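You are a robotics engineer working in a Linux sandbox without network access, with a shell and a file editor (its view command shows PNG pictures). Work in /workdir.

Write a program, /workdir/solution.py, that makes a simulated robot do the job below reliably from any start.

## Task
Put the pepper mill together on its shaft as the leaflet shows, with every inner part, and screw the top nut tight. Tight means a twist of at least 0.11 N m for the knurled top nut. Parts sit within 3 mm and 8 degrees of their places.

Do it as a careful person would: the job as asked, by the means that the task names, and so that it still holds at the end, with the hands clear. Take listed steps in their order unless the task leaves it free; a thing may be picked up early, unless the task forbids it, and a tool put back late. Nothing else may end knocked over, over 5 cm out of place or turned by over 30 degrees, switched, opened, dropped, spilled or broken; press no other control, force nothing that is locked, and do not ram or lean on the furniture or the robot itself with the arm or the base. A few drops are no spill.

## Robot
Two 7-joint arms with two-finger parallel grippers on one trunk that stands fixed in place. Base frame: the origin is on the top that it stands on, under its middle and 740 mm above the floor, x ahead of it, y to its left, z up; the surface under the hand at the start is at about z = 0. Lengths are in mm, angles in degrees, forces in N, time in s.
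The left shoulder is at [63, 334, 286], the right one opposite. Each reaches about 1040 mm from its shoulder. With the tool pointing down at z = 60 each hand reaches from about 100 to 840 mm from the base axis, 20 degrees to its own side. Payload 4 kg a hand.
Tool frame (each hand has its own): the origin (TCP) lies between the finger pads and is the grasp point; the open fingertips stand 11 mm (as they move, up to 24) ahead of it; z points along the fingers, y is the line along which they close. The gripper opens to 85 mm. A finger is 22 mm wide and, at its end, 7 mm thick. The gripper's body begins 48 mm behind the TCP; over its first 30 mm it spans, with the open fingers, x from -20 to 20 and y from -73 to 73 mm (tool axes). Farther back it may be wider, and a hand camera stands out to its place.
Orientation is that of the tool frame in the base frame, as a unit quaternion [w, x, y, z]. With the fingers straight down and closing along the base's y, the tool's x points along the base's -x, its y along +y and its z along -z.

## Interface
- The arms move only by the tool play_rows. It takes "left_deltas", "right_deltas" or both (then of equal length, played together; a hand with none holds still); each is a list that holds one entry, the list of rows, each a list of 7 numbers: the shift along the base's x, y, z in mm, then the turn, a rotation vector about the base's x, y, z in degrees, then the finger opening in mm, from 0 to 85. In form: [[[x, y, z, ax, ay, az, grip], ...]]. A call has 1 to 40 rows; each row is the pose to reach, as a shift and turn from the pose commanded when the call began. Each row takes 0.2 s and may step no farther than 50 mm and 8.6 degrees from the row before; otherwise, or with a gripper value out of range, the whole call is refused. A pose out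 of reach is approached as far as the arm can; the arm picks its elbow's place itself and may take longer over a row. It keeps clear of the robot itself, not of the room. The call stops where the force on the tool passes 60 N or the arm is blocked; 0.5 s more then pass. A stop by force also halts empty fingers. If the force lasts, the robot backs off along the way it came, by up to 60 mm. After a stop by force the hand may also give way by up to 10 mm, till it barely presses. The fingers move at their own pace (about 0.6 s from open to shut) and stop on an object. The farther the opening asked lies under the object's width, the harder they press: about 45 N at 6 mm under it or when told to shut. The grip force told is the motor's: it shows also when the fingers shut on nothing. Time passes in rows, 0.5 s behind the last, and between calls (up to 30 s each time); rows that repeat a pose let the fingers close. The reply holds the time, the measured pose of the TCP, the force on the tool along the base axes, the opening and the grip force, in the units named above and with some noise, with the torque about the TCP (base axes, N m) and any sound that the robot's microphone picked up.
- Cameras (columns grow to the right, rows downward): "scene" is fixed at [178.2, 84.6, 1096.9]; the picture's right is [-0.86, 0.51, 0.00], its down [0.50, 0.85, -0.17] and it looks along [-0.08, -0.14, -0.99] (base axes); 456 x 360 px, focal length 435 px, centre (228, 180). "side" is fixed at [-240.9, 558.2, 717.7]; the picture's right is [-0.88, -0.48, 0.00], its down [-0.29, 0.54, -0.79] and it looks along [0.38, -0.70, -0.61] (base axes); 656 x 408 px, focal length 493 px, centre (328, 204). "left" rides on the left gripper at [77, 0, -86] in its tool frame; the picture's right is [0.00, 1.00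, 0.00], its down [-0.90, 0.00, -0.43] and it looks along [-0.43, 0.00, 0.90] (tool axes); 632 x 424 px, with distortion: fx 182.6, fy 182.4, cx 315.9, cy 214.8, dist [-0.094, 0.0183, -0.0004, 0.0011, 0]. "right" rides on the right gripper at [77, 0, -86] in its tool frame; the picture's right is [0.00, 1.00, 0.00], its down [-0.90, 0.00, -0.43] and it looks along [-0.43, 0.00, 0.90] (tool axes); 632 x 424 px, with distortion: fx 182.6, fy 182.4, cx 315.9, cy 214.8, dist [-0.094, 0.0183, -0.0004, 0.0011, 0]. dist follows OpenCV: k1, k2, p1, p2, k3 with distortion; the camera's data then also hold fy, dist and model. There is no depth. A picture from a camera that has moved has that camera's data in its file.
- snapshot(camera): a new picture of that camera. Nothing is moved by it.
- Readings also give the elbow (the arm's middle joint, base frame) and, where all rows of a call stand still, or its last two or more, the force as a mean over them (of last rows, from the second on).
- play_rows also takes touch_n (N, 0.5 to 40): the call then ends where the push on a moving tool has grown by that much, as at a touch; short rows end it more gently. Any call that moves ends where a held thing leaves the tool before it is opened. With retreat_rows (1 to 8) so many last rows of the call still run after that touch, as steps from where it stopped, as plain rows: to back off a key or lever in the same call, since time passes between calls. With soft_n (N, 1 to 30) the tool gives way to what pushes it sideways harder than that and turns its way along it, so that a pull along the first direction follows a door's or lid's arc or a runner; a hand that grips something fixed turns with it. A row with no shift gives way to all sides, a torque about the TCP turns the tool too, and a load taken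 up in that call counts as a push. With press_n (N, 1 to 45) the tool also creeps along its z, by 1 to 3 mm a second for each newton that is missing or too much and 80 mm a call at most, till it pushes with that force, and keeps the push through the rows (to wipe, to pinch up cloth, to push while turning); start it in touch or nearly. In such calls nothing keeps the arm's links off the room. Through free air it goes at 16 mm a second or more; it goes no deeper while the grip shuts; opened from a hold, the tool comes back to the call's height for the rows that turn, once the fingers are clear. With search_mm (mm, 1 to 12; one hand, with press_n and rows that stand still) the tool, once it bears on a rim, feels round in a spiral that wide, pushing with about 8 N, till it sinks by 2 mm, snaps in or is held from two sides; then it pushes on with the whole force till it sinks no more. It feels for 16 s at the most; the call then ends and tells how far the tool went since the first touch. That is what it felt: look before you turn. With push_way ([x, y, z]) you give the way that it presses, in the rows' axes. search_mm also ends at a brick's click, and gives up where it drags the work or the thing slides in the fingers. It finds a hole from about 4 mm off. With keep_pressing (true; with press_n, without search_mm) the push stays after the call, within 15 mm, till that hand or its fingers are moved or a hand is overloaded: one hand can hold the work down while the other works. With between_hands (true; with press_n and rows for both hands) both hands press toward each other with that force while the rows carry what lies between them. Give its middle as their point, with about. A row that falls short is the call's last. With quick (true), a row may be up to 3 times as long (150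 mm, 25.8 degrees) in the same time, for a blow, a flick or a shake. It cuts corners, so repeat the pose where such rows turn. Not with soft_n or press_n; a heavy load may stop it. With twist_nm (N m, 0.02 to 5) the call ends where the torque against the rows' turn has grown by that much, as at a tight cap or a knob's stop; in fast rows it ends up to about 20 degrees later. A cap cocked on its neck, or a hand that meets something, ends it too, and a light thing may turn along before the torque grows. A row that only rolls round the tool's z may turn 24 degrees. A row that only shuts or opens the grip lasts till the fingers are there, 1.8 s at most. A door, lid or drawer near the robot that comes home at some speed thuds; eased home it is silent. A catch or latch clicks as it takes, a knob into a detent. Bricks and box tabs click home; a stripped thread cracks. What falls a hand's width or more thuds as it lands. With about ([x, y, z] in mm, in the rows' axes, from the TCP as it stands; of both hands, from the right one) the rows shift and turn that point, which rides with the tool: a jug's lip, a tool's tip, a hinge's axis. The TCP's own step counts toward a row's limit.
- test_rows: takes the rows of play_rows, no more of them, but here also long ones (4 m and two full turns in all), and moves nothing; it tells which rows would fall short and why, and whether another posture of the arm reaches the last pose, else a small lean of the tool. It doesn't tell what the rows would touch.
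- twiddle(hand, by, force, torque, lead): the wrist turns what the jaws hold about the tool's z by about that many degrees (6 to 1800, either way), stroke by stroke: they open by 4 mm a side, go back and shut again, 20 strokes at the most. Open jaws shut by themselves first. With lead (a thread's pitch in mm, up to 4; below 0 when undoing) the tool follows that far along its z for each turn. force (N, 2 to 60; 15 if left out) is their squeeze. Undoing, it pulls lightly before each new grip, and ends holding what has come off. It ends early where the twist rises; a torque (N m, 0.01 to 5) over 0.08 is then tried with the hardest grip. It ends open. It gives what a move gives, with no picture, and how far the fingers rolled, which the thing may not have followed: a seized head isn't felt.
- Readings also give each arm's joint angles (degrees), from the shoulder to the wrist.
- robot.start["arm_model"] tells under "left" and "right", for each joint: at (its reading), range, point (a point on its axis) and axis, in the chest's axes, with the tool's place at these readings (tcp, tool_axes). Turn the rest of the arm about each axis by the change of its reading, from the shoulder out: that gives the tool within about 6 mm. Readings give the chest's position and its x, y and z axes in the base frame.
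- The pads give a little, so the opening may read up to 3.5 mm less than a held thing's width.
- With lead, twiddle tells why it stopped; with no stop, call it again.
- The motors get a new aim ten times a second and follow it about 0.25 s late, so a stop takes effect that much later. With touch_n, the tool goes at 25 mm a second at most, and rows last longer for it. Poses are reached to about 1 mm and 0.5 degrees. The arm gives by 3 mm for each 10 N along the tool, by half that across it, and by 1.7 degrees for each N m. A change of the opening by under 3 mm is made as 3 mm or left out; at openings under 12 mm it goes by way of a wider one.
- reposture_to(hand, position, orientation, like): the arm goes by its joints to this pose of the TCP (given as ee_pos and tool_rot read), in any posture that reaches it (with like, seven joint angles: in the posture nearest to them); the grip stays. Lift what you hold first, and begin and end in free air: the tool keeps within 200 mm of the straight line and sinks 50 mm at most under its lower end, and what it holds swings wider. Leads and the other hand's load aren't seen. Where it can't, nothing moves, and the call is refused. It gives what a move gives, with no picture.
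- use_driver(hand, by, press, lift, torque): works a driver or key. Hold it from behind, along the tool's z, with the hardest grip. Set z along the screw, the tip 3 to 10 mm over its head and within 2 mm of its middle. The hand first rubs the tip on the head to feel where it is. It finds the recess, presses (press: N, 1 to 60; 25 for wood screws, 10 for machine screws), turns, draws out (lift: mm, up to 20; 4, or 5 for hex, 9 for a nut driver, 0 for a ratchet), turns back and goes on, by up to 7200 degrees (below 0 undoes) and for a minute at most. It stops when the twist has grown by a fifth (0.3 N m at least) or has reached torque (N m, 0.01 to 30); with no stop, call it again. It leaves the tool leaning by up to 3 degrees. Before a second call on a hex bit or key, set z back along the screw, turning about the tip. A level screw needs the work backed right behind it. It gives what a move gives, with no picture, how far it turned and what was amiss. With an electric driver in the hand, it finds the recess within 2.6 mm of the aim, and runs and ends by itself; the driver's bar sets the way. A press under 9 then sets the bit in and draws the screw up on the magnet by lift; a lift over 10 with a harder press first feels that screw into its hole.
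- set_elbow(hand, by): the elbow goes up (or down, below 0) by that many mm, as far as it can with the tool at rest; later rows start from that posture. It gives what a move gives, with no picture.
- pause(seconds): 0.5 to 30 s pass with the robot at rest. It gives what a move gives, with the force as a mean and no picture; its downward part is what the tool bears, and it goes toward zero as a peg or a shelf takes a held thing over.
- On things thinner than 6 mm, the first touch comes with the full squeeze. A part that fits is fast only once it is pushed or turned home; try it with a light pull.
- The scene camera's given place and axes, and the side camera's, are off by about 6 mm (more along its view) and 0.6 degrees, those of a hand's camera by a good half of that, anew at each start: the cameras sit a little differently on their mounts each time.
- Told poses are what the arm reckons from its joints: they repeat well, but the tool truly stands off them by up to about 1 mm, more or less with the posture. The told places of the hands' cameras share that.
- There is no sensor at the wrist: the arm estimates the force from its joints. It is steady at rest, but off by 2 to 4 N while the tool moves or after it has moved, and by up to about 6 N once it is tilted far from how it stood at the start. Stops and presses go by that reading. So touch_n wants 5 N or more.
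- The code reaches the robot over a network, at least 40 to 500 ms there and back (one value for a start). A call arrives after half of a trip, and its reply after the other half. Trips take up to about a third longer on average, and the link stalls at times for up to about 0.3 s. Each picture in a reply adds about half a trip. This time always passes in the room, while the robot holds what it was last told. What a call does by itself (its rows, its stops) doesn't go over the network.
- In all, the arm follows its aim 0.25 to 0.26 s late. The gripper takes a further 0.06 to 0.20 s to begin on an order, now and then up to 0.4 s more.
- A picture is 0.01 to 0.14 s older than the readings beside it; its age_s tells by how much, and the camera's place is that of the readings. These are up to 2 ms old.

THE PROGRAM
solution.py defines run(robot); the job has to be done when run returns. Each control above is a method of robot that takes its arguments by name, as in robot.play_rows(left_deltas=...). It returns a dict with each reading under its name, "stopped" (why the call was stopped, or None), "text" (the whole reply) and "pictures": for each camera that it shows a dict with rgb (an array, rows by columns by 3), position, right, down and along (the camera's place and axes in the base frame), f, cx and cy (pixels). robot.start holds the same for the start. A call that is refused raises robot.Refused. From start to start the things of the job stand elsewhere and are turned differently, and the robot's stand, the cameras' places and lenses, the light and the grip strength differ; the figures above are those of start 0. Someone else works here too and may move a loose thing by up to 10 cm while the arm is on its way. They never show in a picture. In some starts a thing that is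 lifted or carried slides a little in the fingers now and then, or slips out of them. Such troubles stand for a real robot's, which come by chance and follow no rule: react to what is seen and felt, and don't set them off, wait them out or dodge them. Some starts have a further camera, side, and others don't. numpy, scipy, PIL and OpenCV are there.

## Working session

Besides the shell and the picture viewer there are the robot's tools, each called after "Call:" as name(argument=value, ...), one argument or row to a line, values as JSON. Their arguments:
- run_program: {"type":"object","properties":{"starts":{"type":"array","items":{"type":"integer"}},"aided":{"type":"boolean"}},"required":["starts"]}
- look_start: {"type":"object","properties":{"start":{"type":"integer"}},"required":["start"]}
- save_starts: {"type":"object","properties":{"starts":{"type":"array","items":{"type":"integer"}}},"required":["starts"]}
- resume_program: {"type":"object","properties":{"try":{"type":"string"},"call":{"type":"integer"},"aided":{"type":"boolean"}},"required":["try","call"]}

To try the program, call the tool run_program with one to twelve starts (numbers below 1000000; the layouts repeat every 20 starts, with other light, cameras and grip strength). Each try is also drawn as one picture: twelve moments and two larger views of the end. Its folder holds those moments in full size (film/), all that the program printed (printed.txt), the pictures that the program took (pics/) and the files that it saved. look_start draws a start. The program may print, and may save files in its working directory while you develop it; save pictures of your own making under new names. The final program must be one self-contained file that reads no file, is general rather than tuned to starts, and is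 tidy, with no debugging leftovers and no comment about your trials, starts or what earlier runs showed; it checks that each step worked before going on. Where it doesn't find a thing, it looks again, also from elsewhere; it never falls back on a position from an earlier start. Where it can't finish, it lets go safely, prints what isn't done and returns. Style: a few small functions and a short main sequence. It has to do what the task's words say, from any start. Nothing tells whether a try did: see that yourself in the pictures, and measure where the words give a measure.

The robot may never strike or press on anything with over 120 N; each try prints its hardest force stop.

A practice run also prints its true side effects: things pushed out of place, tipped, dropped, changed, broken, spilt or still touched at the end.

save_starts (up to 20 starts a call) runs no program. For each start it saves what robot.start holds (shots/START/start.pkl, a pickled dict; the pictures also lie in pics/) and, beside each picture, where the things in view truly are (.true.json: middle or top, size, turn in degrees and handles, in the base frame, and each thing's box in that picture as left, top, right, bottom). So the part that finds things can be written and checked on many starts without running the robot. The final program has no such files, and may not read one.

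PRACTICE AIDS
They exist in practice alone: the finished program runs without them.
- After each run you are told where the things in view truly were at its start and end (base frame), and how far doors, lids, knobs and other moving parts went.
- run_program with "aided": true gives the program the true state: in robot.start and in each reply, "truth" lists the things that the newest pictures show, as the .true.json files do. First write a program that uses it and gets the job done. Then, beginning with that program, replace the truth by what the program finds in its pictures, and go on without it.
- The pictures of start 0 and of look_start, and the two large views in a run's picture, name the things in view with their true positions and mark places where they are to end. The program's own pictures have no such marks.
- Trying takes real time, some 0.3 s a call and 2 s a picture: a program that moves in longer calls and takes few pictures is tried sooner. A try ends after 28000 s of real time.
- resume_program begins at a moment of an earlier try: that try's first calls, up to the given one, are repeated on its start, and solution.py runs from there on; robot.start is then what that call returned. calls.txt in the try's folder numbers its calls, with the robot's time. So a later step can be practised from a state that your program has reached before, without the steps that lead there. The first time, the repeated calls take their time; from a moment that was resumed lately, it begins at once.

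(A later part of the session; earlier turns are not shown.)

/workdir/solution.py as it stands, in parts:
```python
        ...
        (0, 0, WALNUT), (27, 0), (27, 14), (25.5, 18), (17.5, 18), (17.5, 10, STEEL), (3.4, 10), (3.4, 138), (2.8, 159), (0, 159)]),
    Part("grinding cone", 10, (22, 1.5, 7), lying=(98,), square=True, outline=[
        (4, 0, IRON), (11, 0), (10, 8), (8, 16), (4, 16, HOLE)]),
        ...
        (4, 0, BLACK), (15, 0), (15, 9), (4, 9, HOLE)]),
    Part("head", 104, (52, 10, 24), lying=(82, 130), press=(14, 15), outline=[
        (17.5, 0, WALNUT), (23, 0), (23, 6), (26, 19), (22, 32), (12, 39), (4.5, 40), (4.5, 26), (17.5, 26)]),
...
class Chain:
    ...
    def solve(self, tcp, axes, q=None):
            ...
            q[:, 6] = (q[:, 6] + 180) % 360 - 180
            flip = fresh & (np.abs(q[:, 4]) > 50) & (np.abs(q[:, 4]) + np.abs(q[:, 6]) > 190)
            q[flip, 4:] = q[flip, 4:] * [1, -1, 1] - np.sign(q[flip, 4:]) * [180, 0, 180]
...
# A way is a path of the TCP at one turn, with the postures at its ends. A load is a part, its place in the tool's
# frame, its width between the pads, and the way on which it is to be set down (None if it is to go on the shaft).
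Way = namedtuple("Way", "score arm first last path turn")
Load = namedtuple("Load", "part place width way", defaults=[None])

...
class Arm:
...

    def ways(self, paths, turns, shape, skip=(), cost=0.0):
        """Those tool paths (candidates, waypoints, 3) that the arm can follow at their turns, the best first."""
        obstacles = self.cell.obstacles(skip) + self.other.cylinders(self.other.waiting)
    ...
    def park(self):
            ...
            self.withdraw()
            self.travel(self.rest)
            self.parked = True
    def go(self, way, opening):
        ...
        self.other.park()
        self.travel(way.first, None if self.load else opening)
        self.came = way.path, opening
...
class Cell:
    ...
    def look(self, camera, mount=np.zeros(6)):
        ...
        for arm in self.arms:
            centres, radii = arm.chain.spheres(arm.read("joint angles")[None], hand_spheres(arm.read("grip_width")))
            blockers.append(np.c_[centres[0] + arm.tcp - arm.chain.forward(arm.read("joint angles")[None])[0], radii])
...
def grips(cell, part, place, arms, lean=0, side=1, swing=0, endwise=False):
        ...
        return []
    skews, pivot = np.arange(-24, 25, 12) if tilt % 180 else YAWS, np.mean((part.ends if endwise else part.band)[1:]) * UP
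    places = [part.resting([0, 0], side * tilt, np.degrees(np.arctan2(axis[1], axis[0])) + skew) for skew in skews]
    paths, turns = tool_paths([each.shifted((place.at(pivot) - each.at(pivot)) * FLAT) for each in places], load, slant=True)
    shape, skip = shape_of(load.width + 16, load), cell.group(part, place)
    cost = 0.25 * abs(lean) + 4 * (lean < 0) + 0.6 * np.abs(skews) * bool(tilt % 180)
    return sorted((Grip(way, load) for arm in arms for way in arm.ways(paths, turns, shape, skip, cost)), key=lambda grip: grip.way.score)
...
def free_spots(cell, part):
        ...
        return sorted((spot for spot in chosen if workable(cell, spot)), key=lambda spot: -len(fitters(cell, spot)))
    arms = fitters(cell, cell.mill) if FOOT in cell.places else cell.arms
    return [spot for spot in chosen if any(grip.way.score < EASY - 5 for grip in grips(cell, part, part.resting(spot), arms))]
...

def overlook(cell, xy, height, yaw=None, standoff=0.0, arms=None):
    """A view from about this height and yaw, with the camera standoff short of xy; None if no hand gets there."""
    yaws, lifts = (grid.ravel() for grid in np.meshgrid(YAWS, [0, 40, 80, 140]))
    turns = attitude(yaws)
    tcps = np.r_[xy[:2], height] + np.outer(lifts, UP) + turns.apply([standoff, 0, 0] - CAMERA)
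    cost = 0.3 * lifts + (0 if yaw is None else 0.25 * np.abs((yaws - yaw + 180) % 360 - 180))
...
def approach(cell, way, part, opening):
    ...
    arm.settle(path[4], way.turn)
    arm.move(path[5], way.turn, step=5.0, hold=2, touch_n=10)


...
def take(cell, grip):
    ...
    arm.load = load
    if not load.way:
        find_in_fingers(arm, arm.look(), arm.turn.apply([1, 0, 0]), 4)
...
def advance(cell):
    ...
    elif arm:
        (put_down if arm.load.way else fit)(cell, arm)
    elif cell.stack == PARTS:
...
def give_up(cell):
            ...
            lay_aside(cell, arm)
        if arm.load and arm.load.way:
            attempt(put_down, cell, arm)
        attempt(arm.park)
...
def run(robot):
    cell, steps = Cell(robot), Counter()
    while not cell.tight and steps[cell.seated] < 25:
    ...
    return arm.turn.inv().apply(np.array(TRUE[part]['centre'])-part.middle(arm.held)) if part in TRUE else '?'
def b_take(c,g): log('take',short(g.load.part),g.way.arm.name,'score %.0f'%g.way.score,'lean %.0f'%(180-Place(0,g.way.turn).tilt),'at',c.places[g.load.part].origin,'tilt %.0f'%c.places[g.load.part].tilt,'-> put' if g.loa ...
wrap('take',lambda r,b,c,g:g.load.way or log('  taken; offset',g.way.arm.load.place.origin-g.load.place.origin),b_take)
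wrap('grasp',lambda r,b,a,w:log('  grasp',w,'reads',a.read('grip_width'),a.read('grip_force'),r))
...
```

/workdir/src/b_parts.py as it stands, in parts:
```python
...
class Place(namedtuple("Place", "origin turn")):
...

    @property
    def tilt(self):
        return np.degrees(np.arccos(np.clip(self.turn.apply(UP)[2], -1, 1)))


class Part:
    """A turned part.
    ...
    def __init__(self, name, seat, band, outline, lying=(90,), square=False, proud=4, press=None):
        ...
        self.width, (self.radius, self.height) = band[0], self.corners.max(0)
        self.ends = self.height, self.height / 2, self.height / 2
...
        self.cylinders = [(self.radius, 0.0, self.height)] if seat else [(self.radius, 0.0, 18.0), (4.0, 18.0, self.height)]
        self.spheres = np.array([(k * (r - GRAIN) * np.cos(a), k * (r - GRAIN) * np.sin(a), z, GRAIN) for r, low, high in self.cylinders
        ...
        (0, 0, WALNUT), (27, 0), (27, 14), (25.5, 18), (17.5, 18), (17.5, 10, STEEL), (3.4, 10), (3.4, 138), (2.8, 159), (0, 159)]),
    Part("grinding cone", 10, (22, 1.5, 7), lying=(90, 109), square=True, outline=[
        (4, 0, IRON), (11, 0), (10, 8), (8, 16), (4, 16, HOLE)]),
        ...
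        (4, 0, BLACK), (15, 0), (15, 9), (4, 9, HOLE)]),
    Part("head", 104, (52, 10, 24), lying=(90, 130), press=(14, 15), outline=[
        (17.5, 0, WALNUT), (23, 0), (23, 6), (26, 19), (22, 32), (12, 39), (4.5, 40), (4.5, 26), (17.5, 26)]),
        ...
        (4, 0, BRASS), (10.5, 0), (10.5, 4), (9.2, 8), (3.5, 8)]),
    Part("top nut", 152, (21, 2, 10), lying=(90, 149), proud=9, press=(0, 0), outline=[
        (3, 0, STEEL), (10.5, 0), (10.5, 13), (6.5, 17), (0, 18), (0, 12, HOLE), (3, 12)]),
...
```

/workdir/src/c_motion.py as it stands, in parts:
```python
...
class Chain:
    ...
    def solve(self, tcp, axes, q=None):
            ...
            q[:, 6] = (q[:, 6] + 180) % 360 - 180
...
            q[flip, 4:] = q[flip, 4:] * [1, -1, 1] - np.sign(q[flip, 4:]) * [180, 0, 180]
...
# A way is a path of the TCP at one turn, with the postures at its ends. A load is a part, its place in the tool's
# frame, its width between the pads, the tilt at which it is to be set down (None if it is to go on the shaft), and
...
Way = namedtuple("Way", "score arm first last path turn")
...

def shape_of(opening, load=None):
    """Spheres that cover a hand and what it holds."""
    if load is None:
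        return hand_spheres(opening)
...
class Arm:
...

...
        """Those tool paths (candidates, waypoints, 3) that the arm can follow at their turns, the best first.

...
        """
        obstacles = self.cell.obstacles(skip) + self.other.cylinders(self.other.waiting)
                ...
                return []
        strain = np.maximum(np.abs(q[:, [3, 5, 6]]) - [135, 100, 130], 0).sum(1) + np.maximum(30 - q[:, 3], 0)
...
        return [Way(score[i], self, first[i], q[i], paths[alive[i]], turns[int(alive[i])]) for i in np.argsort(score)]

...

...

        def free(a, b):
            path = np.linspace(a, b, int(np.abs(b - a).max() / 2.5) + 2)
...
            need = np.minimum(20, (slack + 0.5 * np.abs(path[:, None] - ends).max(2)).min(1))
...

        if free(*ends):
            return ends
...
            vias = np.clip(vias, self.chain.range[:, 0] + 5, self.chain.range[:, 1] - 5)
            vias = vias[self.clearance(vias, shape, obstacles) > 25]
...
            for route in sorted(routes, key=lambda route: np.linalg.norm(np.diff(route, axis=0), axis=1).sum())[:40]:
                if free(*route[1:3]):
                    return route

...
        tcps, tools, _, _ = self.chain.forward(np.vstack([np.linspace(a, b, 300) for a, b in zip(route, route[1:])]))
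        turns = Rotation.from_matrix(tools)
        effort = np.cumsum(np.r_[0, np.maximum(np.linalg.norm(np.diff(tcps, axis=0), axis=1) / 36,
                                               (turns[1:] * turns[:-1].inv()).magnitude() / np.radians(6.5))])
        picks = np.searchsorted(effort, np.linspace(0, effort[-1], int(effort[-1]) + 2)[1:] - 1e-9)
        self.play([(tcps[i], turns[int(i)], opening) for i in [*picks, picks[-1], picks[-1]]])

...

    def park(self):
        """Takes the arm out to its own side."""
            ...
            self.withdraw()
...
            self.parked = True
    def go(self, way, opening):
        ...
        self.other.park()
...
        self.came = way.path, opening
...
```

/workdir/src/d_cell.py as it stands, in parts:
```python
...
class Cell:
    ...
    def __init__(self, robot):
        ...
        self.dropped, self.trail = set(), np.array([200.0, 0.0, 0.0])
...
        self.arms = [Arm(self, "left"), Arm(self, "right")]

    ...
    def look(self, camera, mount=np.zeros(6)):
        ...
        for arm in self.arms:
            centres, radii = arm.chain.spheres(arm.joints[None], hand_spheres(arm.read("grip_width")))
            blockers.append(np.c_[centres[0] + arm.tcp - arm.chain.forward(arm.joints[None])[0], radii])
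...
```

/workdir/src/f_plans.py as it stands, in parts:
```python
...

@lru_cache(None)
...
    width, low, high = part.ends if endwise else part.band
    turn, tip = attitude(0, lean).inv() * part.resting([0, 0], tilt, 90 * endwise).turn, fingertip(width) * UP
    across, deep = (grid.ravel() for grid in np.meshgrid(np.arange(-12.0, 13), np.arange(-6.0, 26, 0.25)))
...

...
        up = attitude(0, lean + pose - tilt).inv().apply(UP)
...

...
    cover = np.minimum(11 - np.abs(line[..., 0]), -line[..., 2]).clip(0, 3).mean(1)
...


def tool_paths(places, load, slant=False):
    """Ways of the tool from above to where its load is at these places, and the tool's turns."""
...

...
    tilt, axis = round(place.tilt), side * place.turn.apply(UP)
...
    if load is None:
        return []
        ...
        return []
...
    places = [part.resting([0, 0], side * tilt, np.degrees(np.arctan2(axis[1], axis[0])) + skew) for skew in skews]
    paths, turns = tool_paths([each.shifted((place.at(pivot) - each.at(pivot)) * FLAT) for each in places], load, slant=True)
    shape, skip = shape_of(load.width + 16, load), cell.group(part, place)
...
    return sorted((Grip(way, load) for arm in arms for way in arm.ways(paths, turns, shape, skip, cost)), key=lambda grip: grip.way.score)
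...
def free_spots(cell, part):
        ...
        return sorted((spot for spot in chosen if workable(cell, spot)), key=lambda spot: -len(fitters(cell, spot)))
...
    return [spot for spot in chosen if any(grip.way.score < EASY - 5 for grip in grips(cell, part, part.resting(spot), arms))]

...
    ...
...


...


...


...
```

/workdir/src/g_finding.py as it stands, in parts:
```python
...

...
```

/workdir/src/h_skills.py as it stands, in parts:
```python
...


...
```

```bash
cd /workdir; cat > e.py <<'E'
from ed import sub
import re
def cut(f,a,b,new):
    f=__import__('glob').glob('src/'+f+'_*.py')[0]; s=open(f).read(); i=s.index(a); j=s.index(b,i) if b else len(s); open(f,'w').write(s[:i]+new+s[j:])
E
cat e.py | tail -2 >> ed.py; rm e.py
cat > t.py <<'E'
from ed import *
sub('b','lying=(98,), square=True','lying=(90, 109), square=True')
sub('b','lying=(82, 130)','lying=(90, 130)')
sub('b','proud=9, press=(0, 0)','lying=(90, 149), proud=9, press=(0, 0)')
sub('b','''        self.ends = self.height, self.height / 2, self.height / 2
''','''        self.ends = self.height, self.height / 2, self.height / 2
        self.shoulder = max((z for r, z in self.corners if r > self.width / 2 + 2), default=-np.inf)
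        self.tipping = np.degrees(np.arctan2(self.corners[1, 0], self.height / 2))
''')
sub('c','''flip = fresh & (np.abs(q[:, 4]) > 50) & (np.abs(q[:, 4]) + np.abs(q[:, 6]) > 190)''',
'''flip = fresh & (np.abs(q[:, 4]) > 50) & (np.maximum(np.abs(q[:, 4]), 65) + np.abs(q[:, 6]) > 225)''')
sub('c','''frame, its width between the pads, and the way on which it is to be set down (None if it is to go on the shaft).''',
'''frame, its width between the pads, the tilt at which it is to be set down (None if it is to go on the shaft), and
# how much is wrong with holding it so.''')
sub('c','''Load = namedtuple("Load", "part place width way", defaults=[None])''','''Load = namedtuple("Load", "part place width goal flaw", defaults=[None, 0.0])''')
sub('c','''    @property
    def tcp(self):''','''    @property
    def joints(self):
        return self.read("joint angles")

    @property
    def tcp(self):''')
sub('c','''def ways(self, paths, turns, shape, skip=(), cost=0.0):
        """Those tool paths (candidates, waypoints, 3) that the arm can follow at their turns, the best first."""''',
'''def ways(self, paths, turns, shape, skip=(), cost=0.0, start=None):
        """Those tool paths (candidates, waypoints, 3) that the arm can follow at their turns, the best first.

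        After troubles the order is shaken, so that a way that fails is not taken again and again.
        """''')
cut('c','        strain = ','        return [Way','''        strain = np.maximum(np.abs(q[:, [3, 5, 6]]) - [135, 100, 130], 0).sum(1) + np.maximum(30 - q[:, 3], 0)
        effort = 0.025 * np.abs(first - (self.joints if start is None else start)).max(1) + 4 * (q[:, 5] < 10)
        chance = min(self.cell.troubles, 6) * self.cell.random.uniform(-1, 1, len(q))
        score = (cost + 150 / (gap + 1))[alive] + 0.3 * strain + effort + chance
''')
cut('c','    def route(self','    def park(self','''    def route(self, start, goal, shape, other):
        """Postures that lead clear of everything from start to goal, with the other arm in the posture other; or None."""
        ends, obstacles = np.array([start, goal]), self.cell.obstacles() + self.other.cylinders(other)
        slack, levels = self.clearance(ends, shape, obstacles) - 2, self.chain.forward(ends)[0][:, 2]

        def free(a, b):
            path = np.linspace(a, b, int(np.abs(b - a).max() / 2.5) + 2)
            heights = self.chain.forward(path)[0][:, 2]
            if heights.min() < levels.min() - 15 or heights.max() > max(levels.max() + 100, 600):
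                return False
            need = np.minimum(20, (slack + 0.5 * np.abs(path[:, None] - ends).max(2)).min(1))
            return (self.clearance(path, shape, obstacles) >= need).all()

        if free(*ends):
            return ends
        random = self.cell.random
        for spread in (0.2, 0.4, 0.6, 0.8, 1.0, 1.0):
            vias = start + random.uniform(-0.2, 1.2, (60, 1)).clip(0, 1) * (goal - start)
            vias += spread * (random.normal(size=(60, 7)) * [30, 20, 8, 20, 15, 25, 40] + [0, -20, 0, 20, 0, 0, 0])
            vias = np.clip(vias, self.chain.range[:, 0] + 5, self.chain.range[:, 1] - 5)
            vias = vias[self.clearance(vias, shape, obstacles) > 25]
            routes = [np.array([start, a, b, goal]) for a, b in product(
                [via for via in vias if free(start, via)], [via for via in vias if free(via, goal)])]
            for route in sorted(routes, key=lambda route: np.linalg.norm(np.diff(route, axis=0), axis=1).sum())[:40]:
                if free(*route[1:3]):
                    return route

    def trace(self, route, opening):
        """Leads the tool along the path that it takes when the joints follow a route."""
        tcps, tools, _, _ = self.chain.forward(np.vstack([np.linspace(a, b, 300) for a, b in zip(route, route[1:])]))
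        turns = Rotation.from_matrix(tools)
        effort = np.cumsum(np.r_[0, np.maximum(np.linalg.norm(np.diff(tcps, axis=0), axis=1) / 36,
                                               (turns[1:] * turns[:-1].inv()).magnitude() / np.radians(6.5))])
        picks = np.searchsorted(effort, np.linspace(0, effort[-1], int(effort[-1]) + 2)[1:] - 1e-9)
        self.play([(tcps[i], turns[int(i)], opening) for i in [*picks, picks[-1], picks[-1]]])

    def reposture(self, goal):
        """Goes by the joints to a posture nearby; returns whether the robot found a way."""
        tcp, tool, _, _ = self.chain.forward(goal[None])
        with suppress(Refusal):
            self.cell.call("reposture_to", hand=self.name, position=tcp[0].tolist(), like=goal.tolist(),
                           orientation=np.roll(Rotation.from_matrix(tool[0]).as_quat(), 1).tolist())
            return True

    def travel(self, goal, opening):
        """Takes the arm to the posture goal; by its joints if the wrist has to straighten on the way."""
        route = self.route(self.joints, goal, shape_of(max(opening, self.opening), self.load), self.other.joints)
        if route is None:
            raise Trouble(f"no free way for the {self.name} arm")
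        self.parked = False
        if route[:, 5].min() > 10 or route[:, 5].max() < -10:
            self.trace(route, opening)
        else:
            self.move(opening=opening)
            for a, b in zip(route, route[1:]):
                for posture in np.linspace(a, b, int(np.abs(b - a).max() / 60) + 2)[1:]:
                    if not self.reposture(posture):
                        self.trace([self.joints, posture], opening)
        if np.linalg.norm(self.tcp - self.chain.forward(goal[None])[0]) > 40:
            raise Trouble(f"the {self.name} arm did not get through")
        if np.abs(self.joints - goal)[[1, 3, 4, 5, 6]].max() > 15:
            self.reposture(goal)

''')
sub('c','self.travel(self.rest)','self.travel(self.rest, self.opening)')
sub('c','self.travel(way.first, None if self.load else opening)','self.travel(way.first, self.opening if self.load else opening)')
sub('d','arm.read("joint angles")','arm.joints',0)
sub('d','''        self.arms = [''','''        self.troubles, self.random = 0, np.random.default_rng(0)
        self.arms = [''')
cut('f','@lru_cache(None)\ndef hold','def tool_paths','''@lru_cache(None)
def hold(part, tilt=0, lean=0, goal=None, endwise=False):
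    """The load with the band well between the pads, the fingers off the table, and little to fall when set down at goal."""
    width, low, high = part.ends if endwise else part.band
    turn, tip = attitude(0, lean).inv() * part.resting([0, 0], tilt, 90 * endwise).turn, fingertip(width) * UP
    across, deep = (grid.ravel() for grid in np.meshgrid(np.arange(-12.0, 13), np.arange(-6.0, 26, 0.25)))
    axis = turn.apply(UP)
    origins = tip + np.c_[across, 0 * across, -deep] - axis * (low + high) / 2

    def over_table(pose):
        up = attitude(0, lean + pose - tilt).inv().apply(UP)
        return part.resting([0, 0], pose).origin[2] + (tip - origins) @ up - 11 * abs(up[0])

    line = origins[:, None] + np.outer(np.linspace(low, high, 15), axis) - tip
    cover = np.minimum(11 - np.abs(line[..., 0]), -line[..., 2]).clip(0, 3).mean(1)
    flaws = 5 * (3 - cover) + 0.7 * np.maximum(-over_table(goal or 0), 0) + 0.005 * (across ** 2 + deep ** 2)
    flaws += 99 * (over_table(tilt) < (0.99 if tilt or lean else low - 0.01))
    flaws += 99 * ((tip - origins) @ axis - 11 * abs(axis[0]) - 35 * max(axis[2], 0) < part.shoulder + 2)
    best = flaws.argmin()
    return Load(part, Place(origins[best], turn), width, goal, flaws[best]) if flaws[best] < 13 else None


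''')
cut('f','def grips(','    if load is None','''def grips(cell, part, place, arms, lean=0, side=1, goal=None, endwise=False):
    """The grips on a part with this lean, the best first; side tells which way its top points, and goal at what tilt it is to end."""
    tilt, axis = round(place.tilt), side * place.turn.apply(UP)
    load = hold(part, side * tilt, lean, goal and side * goal, endwise)
''')
sub('f','''    skews, pivot = np.arange(-24, 25, 12) if tilt % 180 else YAWS, np.mean((part.ends if endwise else part.band)[1:]) * UP
''','''    skews = YAWS if tilt % 180 == 0 else np.arange(-24, 25, 12) if goal == tilt else np.zeros(1)
    pivot = np.mean((part.ends if endwise else part.band)[1:]) * UP
''')
sub('f','cost = 0.25 * abs(lean) + 4 * (lean < 0) + 0.6 * np.abs(skews) * bool(tilt % 180)','cost = 0.2 * abs(lean) + 3 * (lean < 0) + 0.6 * np.abs(skews) * bool(tilt % 180) + load.flaw + 0.2 * (goal or 0) * (goal != tilt and tilt < 120)')
sub('f','''arms = fitters(cell, cell.mill) if FOOT in cell.places else cell.arms''','''arms = FOOT in cell.places and fitters(cell, cell.mill) or cell.arms''')
cut('f','def shifting_grips',None,'''def shifting_grips(cell, part, place, choices):
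    """The best grips of each choice (lean, side, goal, endwise), the best first."""
    found = [grip for choice in choices for grip in grips(cell, part, place, cell.arms, *choice)[:2]]
    return sorted(found, key=lambda grip: grip.way.score)


def turning_grips(cell, part, place):
    """The grips that turn a fallen part so far that it settles upright, or at least on its side if it is upside down."""
    tilt, choices = round(place.tilt), []
    for side, lean in product((1, -1), (0, 15, 30, 50, 60, -15, -30, -40) if tilt else ()):
        goal = max(0, tilt - (lean + 40 if side > 0 else 60 - lean))
        if goal <= (90 if tilt > 120 else 0.62 * part.tipping):
            choices.append((lean, side, goal, False))
    return [grip for grip in shifting_grips(cell, part, place, choices) if grip.way.score < 1.4 * EASY]


def putting_way(arm, load, start, spots):
    """A way from the posture start to set the load down at one of the spots, where it can be turned further if need be; or None."""
    cell, part, shape = arm.cell, load.part, shape_of(load.width + 16, load)
    upright = abs(load.goal) < part.tipping
    crosswise = 8 * np.abs(np.cos(np.radians(YAWS))) * (not upright)
    for spot in spots:
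        paths, turns = tool_paths([part.resting(spot, load.goal, yaw).shifted(12 * UP) for yaw in YAWS], load)
        for way in arm.ways(paths, turns, shape, cell.group(part, part.resting(spot)), crosswise, start)[:2]:
            place = (Place(way.path[-1], way.turn) @ load.place).shifted(-12 * UP)
            if way.score < EASY and (upright or turning_grips(cell, part, place)):
                if arm.route(start, way.first, shape, arm.other.rest) is not None:
                    return way


def plan_shift(cell, part):
    """A grip with which a part can be brought into the open, and if possible turned toward upright."""
    place, spots = cell.places[part], free_spots(cell, part)
    tilt = round(place.tilt)
    plain = product((0, 15, -15, 30, -30, 45, -45, 60), (1, -1) if tilt % 180 else [1], [tilt], {False, tilt % 180 > 0 and part.height < 60})
    for grip in turning_grips(cell, part, place) + shifting_grips(cell, part, place, plain):
        if putting_way(grip.way.arm, grip.load, grip.way.first, spots):
            return grip
    raise Trouble(f"the {part.name} lies where no hand can take it")


''')
sub('g','''def overlook(cell, xy, height, yaw=None, standoff=0.0, arms=None):
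    """A view from about this height and yaw, with''','''def overlook(cell, xy, height, yaw=None, standoff=0.0, lean=0, arms=None):
    """A view from about this height, yaw and lean, with''')
sub('g','''    turns = attitude(yaws)
    tcps = np.r_[xy[:2], height] + np.outer(lifts, UP) + turns.apply([standoff, 0, 0] - CAMERA)''','''    turns = attitude(yaws, lean)
    tcps = np.r_[xy[:2], height] + np.outer(lifts, UP) + attitude(yaws).apply([standoff, 0, 0]) - turns.apply(CAMERA)''')
sub('g','[0, 40, 80, 140]','[0, 15, 40, 80, 140]')
sub('h','''    arm.move(path[5], way.turn, step=5.0, hold=2, touch_n=10)
''','''    if arm.reach(path[5], way.turn, step=5.0, hold=2, touch_n=10) and np.linalg.norm(arm.tcp - path[5]) > 2.5:
        raise Trouble(f"the fingers met something at the {part.name}")
''')
sub('h','    if not load.way:','    if load.goal is None:')
cut('h','def put_down','# ---------------------------------------------------------------- fitting','''def put_down(cell, arm):
    """Sets the load on the table, in the open."""
    part = arm.load.part
    arm.withdraw()
    way = putting_way(arm, arm.load, arm.joints, free_spots(cell, part))
    if way is None:
        raise Trouble(f"there is no room to set the {part.name} down")
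    arm.go(way, arm.load.width + 16)
    arm.move(way.path[1:4], way.turn)
    arm.reach(way.path[5] - 25 * UP, way.turn, step=3.0, touch_n=6)
    cell.put(part, part.resting(part.middle(arm.held)))
    if part in cell.dropped:
        cell.forget(part)
    arm.let_go()
    arm.withdraw()


def lay_aside(cell, arm):
    """Marks the load to go back to the table and get a closer look."""
    arm.load = arm.load._replace(goal=arm.load.goal or 0)
    cell.dropped.add(arm.load.part)


''')
sub('h','(put_down if arm.load.way else fit)(cell, arm)','(fit if arm.load.goal is None else put_down)(cell, arm)')
sub('h','''        if arm.load and arm.load.way:
            attempt(put_down''','''            attempt(put_down''')
sub('h','''def attempt(step, *arguments):
    """Takes a step, and tells of its trouble if it meets any."""
    try:
        step(*arguments)
    except Trouble as trouble:
        print(f"Trouble: {trouble}")
''','''def attempt(step, *arguments):
    """Takes a step; returns whether it worked, and tells of its trouble if not."""
    try:
        step(*arguments)
    except Trouble as trouble:
        print(f"Trouble: {trouble}")
        return False
    return True
''')
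cut('h','    cell, steps = Cell','    if cell.tight','''    cell, steps, troubles = Cell(robot), Counter(), Counter()
    while not cell.tight and steps[cell.seated] < 30:
        stage = cell.seated
        cell.troubles = troubles[stage]
        steps[stage] += 1
        troubles[stage] += not attempt(advance, cell)
''')
sub('src/x_dev.py' if __import__('os').path.exists('src/x_dev.py') else 'x_dev.py',"'-> put' if g.load.way else '-> fit')","'-> fit' if g.load.goal is None else '-> put %d flaw %.1f'%(g.load.goal,g.load.flaw))")
E
python3 t.py; ls x_dev.py src/x_dev.py 2>/dev/null; sed -i 's/g.load.way or log/g.load.goal is not None or log/; s/log(.LAY ASIDE.,bool(a.load.way))/log("LAY ASIDE")/' x_dev.py
cat > t.py <<'E'
from dv2 import *
for part in PARTS:
    l=hold(part); print(part.name,'tip %.0f'%part.tipping,'sh',part.shoulder,l.place.origin,'%.1f'%l.flaw,'| lean',[(a,hold(part,0,a,0) and round(hold(part,0,a,0).flaw,1)) for a in (15,30,45,60)])
    for tilt in (*part.lying,180):
        out=[]
        for side, lean in product((1, -1), (0, 15, 30, 50, 60, -15, -30, -40)):
            goal = max(0, tilt - (lean + 40 if side > 0 else 60 - lean))
            if goal <= (90 if tilt > 120 else 0.62 * part.tipping):
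                l=hold(part,side*tilt,lean,side*goal); out.append('%d:%d>%d %s'%(side,lean,goal,l and '%.1f'%l.flaw))
        print('    ',tilt,out)
E
python3 t.py
```

```text
x_dev.py
foot tip 19 sh 18.0 [  0.     0.   135.98] 2.1 | lean [(15, np.float64(0.9)), (30, np.float64(0.8)), (45, np.float64(0.6)), (60, np.float64(1.4))]
     100 ['1:50>10 7.5', '1:60>0 6.9', '-1:-30>10 5.2', '-1:-40>0 6.8']
     180 ['1:50>90 0.8', '1:60>80 1.4', '-1:-30>90 0.8', '-1:-40>80 0.7']
grinding cone tip 54 sh -inf [ 0.    0.   25.19] 4.4 | lean [(15, np.float64(5.2)), (30, np.float64(6.0)), (45, np.float64(6.1)), (60, np.float64(6.5))]
     90 ['1:30>20 1.0', '1:50>0 5.7', '1:60>0 5.1', '-1:0>30 0.1', '-1:-15>15 0.3', '-1:-30>0 4.2', '-1:-40>0 5.5']
     109 ['1:50>19 2.5', '1:60>9 4.4', '-1:-30>19 0.4', '-1:-40>9 3.6']
     180 ['1:50>90 0.3', '1:60>80 0.2', '-1:-30>90 0.4', '-1:-40>80 0.5']
grinding ring tip 61 sh -inf [ 0.    0.   29.89] 2.6 | lean [(15, np.float64(0.4)), (30, np.float64(0.3)), (45, np.float64(0.3)), (60, np.float64(0.2))]
     90 ['1:15>35 0.1', '1:30>20 0.2', '1:50>0 0.3', '1:60>0 0.3', '-1:0>30 0.0', '-1:-15>15 0.1', '-1:-30>0 0.2', '-1:-40>0 0.2']
     180 ['1:50>90 5.4', '1:60>80 5.6', '-1:-30>90 6.3', '-1:-40>80 5.0']
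spring tip 36 sh -inf [ 0.    0.   30.97] 2.6 | lean [(15, np.float64(0.4)), (30, np.float64(0.3)), (45, np.float64(0.3)), (60, np.float64(0.2))]
     90 ['1:30>20 5.6', '1:50>0 7.3', '1:60>0 5.8', '-1:-15>15 1.2', '-1:-30>0 7.1', '-1:-40>0 8.0']
     180 ['1:50>90 11.0', '1:60>80 9.7', '-1:-30>90 None', '-1:-40>80 11.7']
body tip 29 sh 76.0 [  0.     0.   101.89] 2.4 | lean [(15, np.float64(2.4)), (30, np.float64(2.6)), (45, np.float64(2.5)), (60, np.float64(2.2))]
     92 ['1:50>2 2.2', '1:60>0 2.8', '-1:-15>17 2.4', '-1:-30>2 2.2', '-1:-40>0 2.5']
     180 ['1:50>90 None', '1:60>80 None', '-1:-30>90 None', '-1:-40>80 None']
collar tip 79 sh -inf [ 0.    0.   21.96] 3.1 | lean [(15, np.float64(3.7)), (30, np.float64(3.9)), (45, np.float64(4.4)), (60, np.float64(4.5))]
     90 ['1:15>35 0.1', '1:30>20 0.1', '1:50>0 1.9', '1:60>0 2.0', '-1:0>30 0.0', '-1:15>45 0.1', '-1:-15>15 0.1', '-1:-30>0 1.8', '-1:-40>0 1.8']
     180 ['1:50>90 6.8', '1:60>80 7.0', '-1:-30>90 6.7', '-1:-40>80 6.7']
guide bush tip 56 sh -inf [ 0.    0.   32.98] 3.6 | lean [(15, np.float64(0.2)), (30, np.float64(0.2)), (45, np.float64(0.2)), (60, np.float64(0.1))]
     68 ['1:0>28 0.1', '1:15>13 0.1', '1:30>0 0.2', '1:50>0 0.2', '1:60>0 0.2', '-1:0>8 0.1', '-1:15>23 0.1', '-1:-15>0 0.1', '-1:-30>0 0.2', '-1:-40>0 0.2']
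     90 ['1:30>20 0.1', '1:50>0 0.2', '1:60>0 0.2', '-1:0>30 0.0', '-1:-15>15 0.1', '-1:-30>0 0.1', '-1:-40>0 0.1']
     180 ['1:50>90 7.9', '1:60>80 8.1', '-1:-30>90 9.4', '-1:-40>80 8.9']
drive disc tip 73 sh -inf [ 0.    0.   24.66] 3.4 | lean [(15, np.float64(4.0)), (30, np.float64(4.6)), (45, np.float64(3.9)), (60, np.float64(4.6))]
     90 ['1:15>35 0.1', '1:30>20 0.1', '1:50>0 3.2', '1:60>0 3.3', '-1:0>30 0.0', '-1:15>45 0.1', '-1:-15>15 0.1', '-1:-30>0 1.8', '-1:-40>0 2.2']
     180 ['1:50>90 7.2', '1:60>80 7.1', '-1:-30>90 9.4', '-1:-40>80 9.1']
head tip 49 sh -inf [ 0.    0.   30.28] 2.2 | lean [(15, np.float64(0.5)), (30, np.float64(0.4)), (45, np.float64(0.3)), (60, np.float64(0.2))]
     90 ['1:30>20 0.2', '1:50>0 0.4', '1:60>0 0.4', '-1:0>30 0.0', '-1:-15>15 0.1', '-1:-30>0 0.2', '-1:-40>0 0.3']
     130 ['1:0>90 0.3', '1:15>75 0.2', '1:30>60 0.1', '1:50>40 0.1', '1:60>30 0.2', '-1:0>70 0.3', '-1:15>85 0.4', '-1:-15>55 0.2', '-1:-30>40 0.1', '-1:-40>30 0.0']
     180 ['1:50>90 0.3', '1:60>80 0.2', '-1:-30>90 0.4', '-1:-40>80 0.4']
collet tip 69 sh -inf [ 0.    0.   25.23] 3.8 | lean [(15, np.float64(4.5)), (30, np.float64(5.4)), (45, np.float64(5.6)), (60, np.float64(5.1))]
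     90 ['1:15>35 0.1', '1:30>20 1.5', '1:50>0 6.0', '1:60>0 5.2', '-1:0>30 0.1', '-1:-15>15 0.2', '-1:-30>0 4.6', '-1:-40>0 5.8']
     180 ['1:50>90 11.8', '1:60>80 11.7', '-1:-30>90 None', '-1:-40>80 None']
top nut tip 49 sh -inf [ 0.    0.   25.73] 3.2 | lean [(15, np.float64(3.1)), (30, np.float64(3.3)), (45, np.float64(4.1)), (60, np.float64(3.2))]
     90 ['1:30>20 1.0', '1:50>0 5.5', '1:60>0 4.9', '-1:0>30 0.1', '-1:-15>15 0.2', '-1:-30>0 4.1', '-1:-40>0 5.5']
     149 ['1:30>79 0.1', '1:50>59 0.1', '1:60>49 0.1', '-1:0>89 0.3', '-1:-15>74 0.2', '-1:-30>59 0.1', '-1:-40>49 0.1']
     180 ['1:50>90 1.1', '1:60>80 0.3', '-1:-30>90 1.1', '-1:-40>80 1.2']
```

```bash
cd /workdir; cat > x6.py <<'E'
_tg=turning_grips
def run(robot):
    global turning_grips
    cell=Cell(robot); survey(cell); seen=set()
    def views(part):
        m=part.middle(cell.places[part]); key=(part,round(cell.places[part].tilt))
        if key in seen or np.hypot(m[0]-220,m[1]*0.6)>150: return
        seen.add(key)
        for h,yaw,so,lean in ((108,180,12,0),(62,130,25,-30),(62,230,25,-30)): overlook(cell,m,h,yaw,so,lean)
        log('DATA',tr(part),'axis',cell.places[part].turn.apply(UP).round(2).tolist())
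    def refresh(part,axis):
        overlook(cell,cell.trail,300,standoff=20)
        if TRUE[part]['t']!=cell.state['t']: cell.look('scene')
        t=TRUE[part]; log('now',tr(part),'expected',axis)
        tilt=min((0,180,*part.lying),key=lambda a:abs(a-t['tilt'])); h=t['yaw']+90
        if np.cos(np.radians(h))*axis[0]+np.sin(np.radians(h))*axis[1]<0: h+=180
        cell.put(part,part.resting(np.array(t['centre']),tilt,h))
    odd=int(abs(cell.mill[0])+abs(cell.mill[1]))//7%2
    order=[[COLLET,DISC,CONE,BUSH,RING],[COLLAR,RING,COLLET,NUT,DISC]][odd]
    for part in order:
        back=False; turned=0
        for step in range(10):
            try:
                place=cell.places[part]; tilt=round(place.tilt); views(part)
                back=back or tilt>140 or step>4
                if back and tilt==0: log('RESULT',short(part),'upright after',turned); break
                plan=None; turning_grips=_tg
                if not back:
                    turning_grips=lambda *a:[1]
                    ch=[(-40,1,95,False),(55,-1,95,False),(-30,1,90,False)] if tilt==0 else [(0,1,tilt+60,False),(-15,1,tilt+75,False),(30,-1,tilt+70,False),(50,-1,tilt+90,False)]
                    spots=free_spots(cell,part)
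                    plan=next((g for g in shifting_grips(cell,part,place,ch) if g.way.score<45 and putting_way(g.way.arm,g.load,g.way.first,spots)),None)
                    if not plan: turning_grips=_tg
                else: turned+=1
                plan=plan or plan_shift(cell,part)
                take(cell,plan); arm=plan.way.arm; arm.look()
                cell.dropped.add(part); hold_=plan.load.place
                _lg=arm.let_go; axis=[]
                def lg(): axis.append(arm.held.turn.apply(UP)); log('  release',arm.held.origin,'tilt %.0f'%arm.held.tilt,'centre z %.1f'%part.middle(arm.held)[2]); _lg()
                arm.let_go=lg
                try: put_down(cell,arm)
                finally: del arm.let_go
                refresh(part,axis[0]); cell.troubles=0
            except Trouble as e:
                log('T',e); cell.troubles+=1
                try:
                    if cell.carrier: turning_grips=lambda *a:[1]; put_down(cell,cell.carrier)
                    refresh(part,UP)
                except Trouble as e: log('TT',e); return
    log('END')
E
python3 - <<'E'
import sys; sys.path.insert(0,'/workdir')
from ed import sub
sub('/workdir/src/f_plans.py','if flaws[best] < 13 else','if flaws[best] < 15 else')
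E
sh bx.sh x_dev.py x6.py
```

```text
(no output)
```

Call:
run_program(
  starts=[23,26,35,31],
  aided=true,
)

```text
start 23: the program ran to its end; ended at 1019 s after 478 calls; force stops 0; side effects: none; picture: runs/022_start23/film.png
truly, at the start (base frame, mm): pepper mill foot middle [308.0, -213.0, 80.0], turned -57.0 degrees; grinding cone middle [247.0, 93.0, 8.0], turned 99.0 degrees; grinding ring middle [48.0, 187.0, 9.0], turned -153.0 degrees; mill spring middle [94.0, 246.0, 9.0], turned 153.0 degrees; mill body middle [198.0, -134.0, 46.0], turned 170.0 degrees; maple collar middle [153.0, 358.0, 5.0], turned 148.0 degrees; guide bush middle [281.0, -290.0, 9.0], turned -8.0 degrees; drive disc middle [309.0, -85.0, 5.0], turned 24.0 degrees; mill head middle [94.0, -16.0, 20.0], turned -26.0 degrees; brass collet middle [134.0, -282.0, 4.0], turned -128.0 degrees; knurled top nut middle [81.0, -163.0, 9.0], turned 60.0 degrees; leaflet middle [486.0, -48.0, 133.0], turned -97.0 degrees; blackwood handle middle [300.0, -690.0, 40.0], turned 90.0 degrees; padauk handle middle [210.0, -690.0, 40.0], turned 90.0 degrees; purpleheart handle middle [300.0, -780.0, 40.0], turned 90.0 degrees
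truly, at the end (base frame, mm): 
solution.py:328: RuntimeWarning: divide by zero encountered in divide
  score = (cost + 150 / (gap + 1))[alive] + 0.3 * strain + effort + chance

start 26: the program ran to its end; ended at 1619 s after 741 calls; force stops 0; side effects: none; picture: runs/022_start26/film.png
truly, at the start (base frame, mm): pepper mill foot middle [278.0, 43.0, 80.0], turned 63.0 degrees; grinding cone middle [204.0, -48.0, 8.0], turned 4.0 degrees; grinding ring middle [281.0, -53.0, 9.0], turned 162.0 degrees; mill spring middle [29.0, -62.0, 9.0], turned 99.0 degrees; mill body middle [91.0, -61.0, 46.0], turned 16.0 degrees; maple collar middle [174.0, -142.0, 5.0], turned 102.0 degrees; guide bush middle [287.0, -249.0, 9.0], turned -130.0 degrees; drive disc middle [39.0, 130.0, 5.0], turned -14.0 degrees; mill head middle [189.0, 353.0, 20.0], turned -144.0 degrees; brass collet middle [89.0, -196.0, 4.0], turned -57.0 degrees; knurled top nut middle [283.0, -153.0, 9.0], turned -42.0 degrees; leaflet middle [468.0, 34.0, 133.0], turned -96.0 degrees
truly, at the end (base frame, mm): pepper mill foot middle [278.0, 43.0, 80.0], turned 63.0 degrees; grinding cone middle [204.0, -48.0, 8.0], turned 4.0 degrees; grinding ring middle [170.0, 149.0, 9.0], turned -30.0 degrees; mill spring middle [29.0, -62.0, 9.0], turned 99.0 degrees; mill body middle [91.0, -61.0, 46.0], turned 16.0 degrees; maple collar middle [171.0, 44.0, 5.0], turned -15.0 degrees; guide bush middle [287.0, -249.0, 9.0], turned -130.0 degrees; drive disc middle [231.0, 105.0, 5.0], turned 83.0 degrees; mill head middle [189.0, 353.0, 20.0], turned -144.0 degrees; brass collet middle [228.0, -1.0, 4.0], turned -29.0 degrees; knurled top nut middle [216.0, -120.0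, 9.0], turned -54.0 degrees; leaflet middle [468.0, 34.0, 133.0], turned -96.0 degrees; padauk handle middle [210.0, -690.0, 40.0], turned 90.0 degrees; walnut spindle middle [260.0, 555.0, 57.0], turned 90.0 degrees; boxwood handle middle [210.0, -780.0, 40.0], turned 90.0 degrees; acorn finial middle [140.0, 535.0, 12.0], turned 90.0 degrees

start 35: the program ran to its end; ended at 1506 s after 673 calls; force stops 0; side effects: none; picture: runs/022_start35/film.png
truly, at the start (base frame, mm): pepper mill foot middle [211.0, 62.0, 80.0], turned -105.0 degrees; grinding cone middle [272.0, -1.0, 8.0], turned 10.0 degrees; grinding ring middle [310.0, -244.0, 9.0], turned -118.0 degrees; mill spring middle [292.0, -36.0, 9.0], turned -7.0 degrees; mill body middle [140.0, -93.0, 46.0], turned -92.0 degrees; maple collar middle [29.0, 101.0, 5.0], turned -178.0 degrees; guide bush middle [204.0, -118.0, 9.0], turned 81.0 degrees; drive disc middle [75.0, 42.0, 5.0], turned 12.0 degrees; mill head middle [175.0, 302.0, 20.0], turned -44.0 degrees; brass collet middle [-14.0, -161.0, 4.0], turned 65.0 degrees; knurled top nut middle [162.0, -224.0, 9.0], turned 23.0 degrees; leaflet middle [480.0, 141.0, 133.0], turned -84.0 degrees
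truly, at the end (base frame, mm): pepper mill foot middle [211.0, 62.0, 80.0], turned -105.0 degrees; grinding cone middle [246.0, 1.0, 8.0], turned 158.0 degrees; grinding ring middle [248.0, -56.0, 9.0], turned 85.0 degrees; mill spring middle [292.0, -36.0, 9.0], turned -7.0 degrees; mill body middle [140.0, -93.0, 46.0], turned -92.0 degrees; maple collar middle [29.0, 101.0, 5.0], turned -178.0 degrees; guide bush middle [253.0, -137.0, 9.0], turned 122.0 degrees; drive disc middle [140.0, 1.0, 5.0], turned -34.0 degrees; mill head middle [175.0, 302.0, 20.0], turned -44.0 degrees; brass collet middle [202.0, -30.0, 4.0], turned 79.0 degrees; knurled top nut middle [162.0, -224.0, 9.0], turned 23.0 degrees; leaflet middle [480.0, 141.0, 133.0], turned -84.0 degrees; padauk handle middle [210.0, -690.0, 40.0], turned 90.0 degrees; boxwood handle middle [210.0, -780.0, 40.0], turned 90.0 degrees; blackwood handle middle [300.0, -690.0, 40.0], turned 90.0 degrees

start 31: the program ran to its end; ended at 1923 s after 852 calls; force stops 0; side effects: none; picture: runs/022_start31/film.png
truly, at the start (base frame, mm): pepper mill foot middle [147.0, -20.0, 80.0], turned 1.0 degrees; grinding cone middle [97.0, -242.0, 8.0], turned -159.0 degrees; grinding ring middle [111.0, 54.0, 9.0], turned 56.0 degrees; mill body middle [299.0, -398.0, 46.0], turned -122.0 degrees; maple collar middle [209.0, 174.0, 5.0], turned 170.0 degrees; guide bush middle [252.0, -158.0, 9.0], turned -145.0 degrees; drive disc middle [108.0, 123.0, 5.0], turned -59.0 degrees; mill head middle [31.0, 158.0, 20.0], turned 131.0 degrees; brass collet middle [144.0, -269.0, 4.0], turned -109.0 degrees; knurled top nut middle [162.0, -434.0, 9.0], turned -112.0 degrees; leaflet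 middle [408.0, 32.0, 133.0], turned -87.0 degrees; blackwood handle middle [300.0, -790.0, 40.0], turned 90.0 degrees; padauk handle middle [210.0, -790.0, 40.0], turned 90.0 degrees; purpleheart handle middle [300.0, -880.0, 40.0], turned 90.0 degrees; boxwood handle middle [210.0, -880.0, 40.0], turned 90.0 degrees
truly, at the end (base frame, mm): 
solution.py:328: RuntimeWarning: divide by zero encountered in divide
  score = (cost + 150 / (gap + 1))[alive] + 0.3 * strain + effort + chance
```

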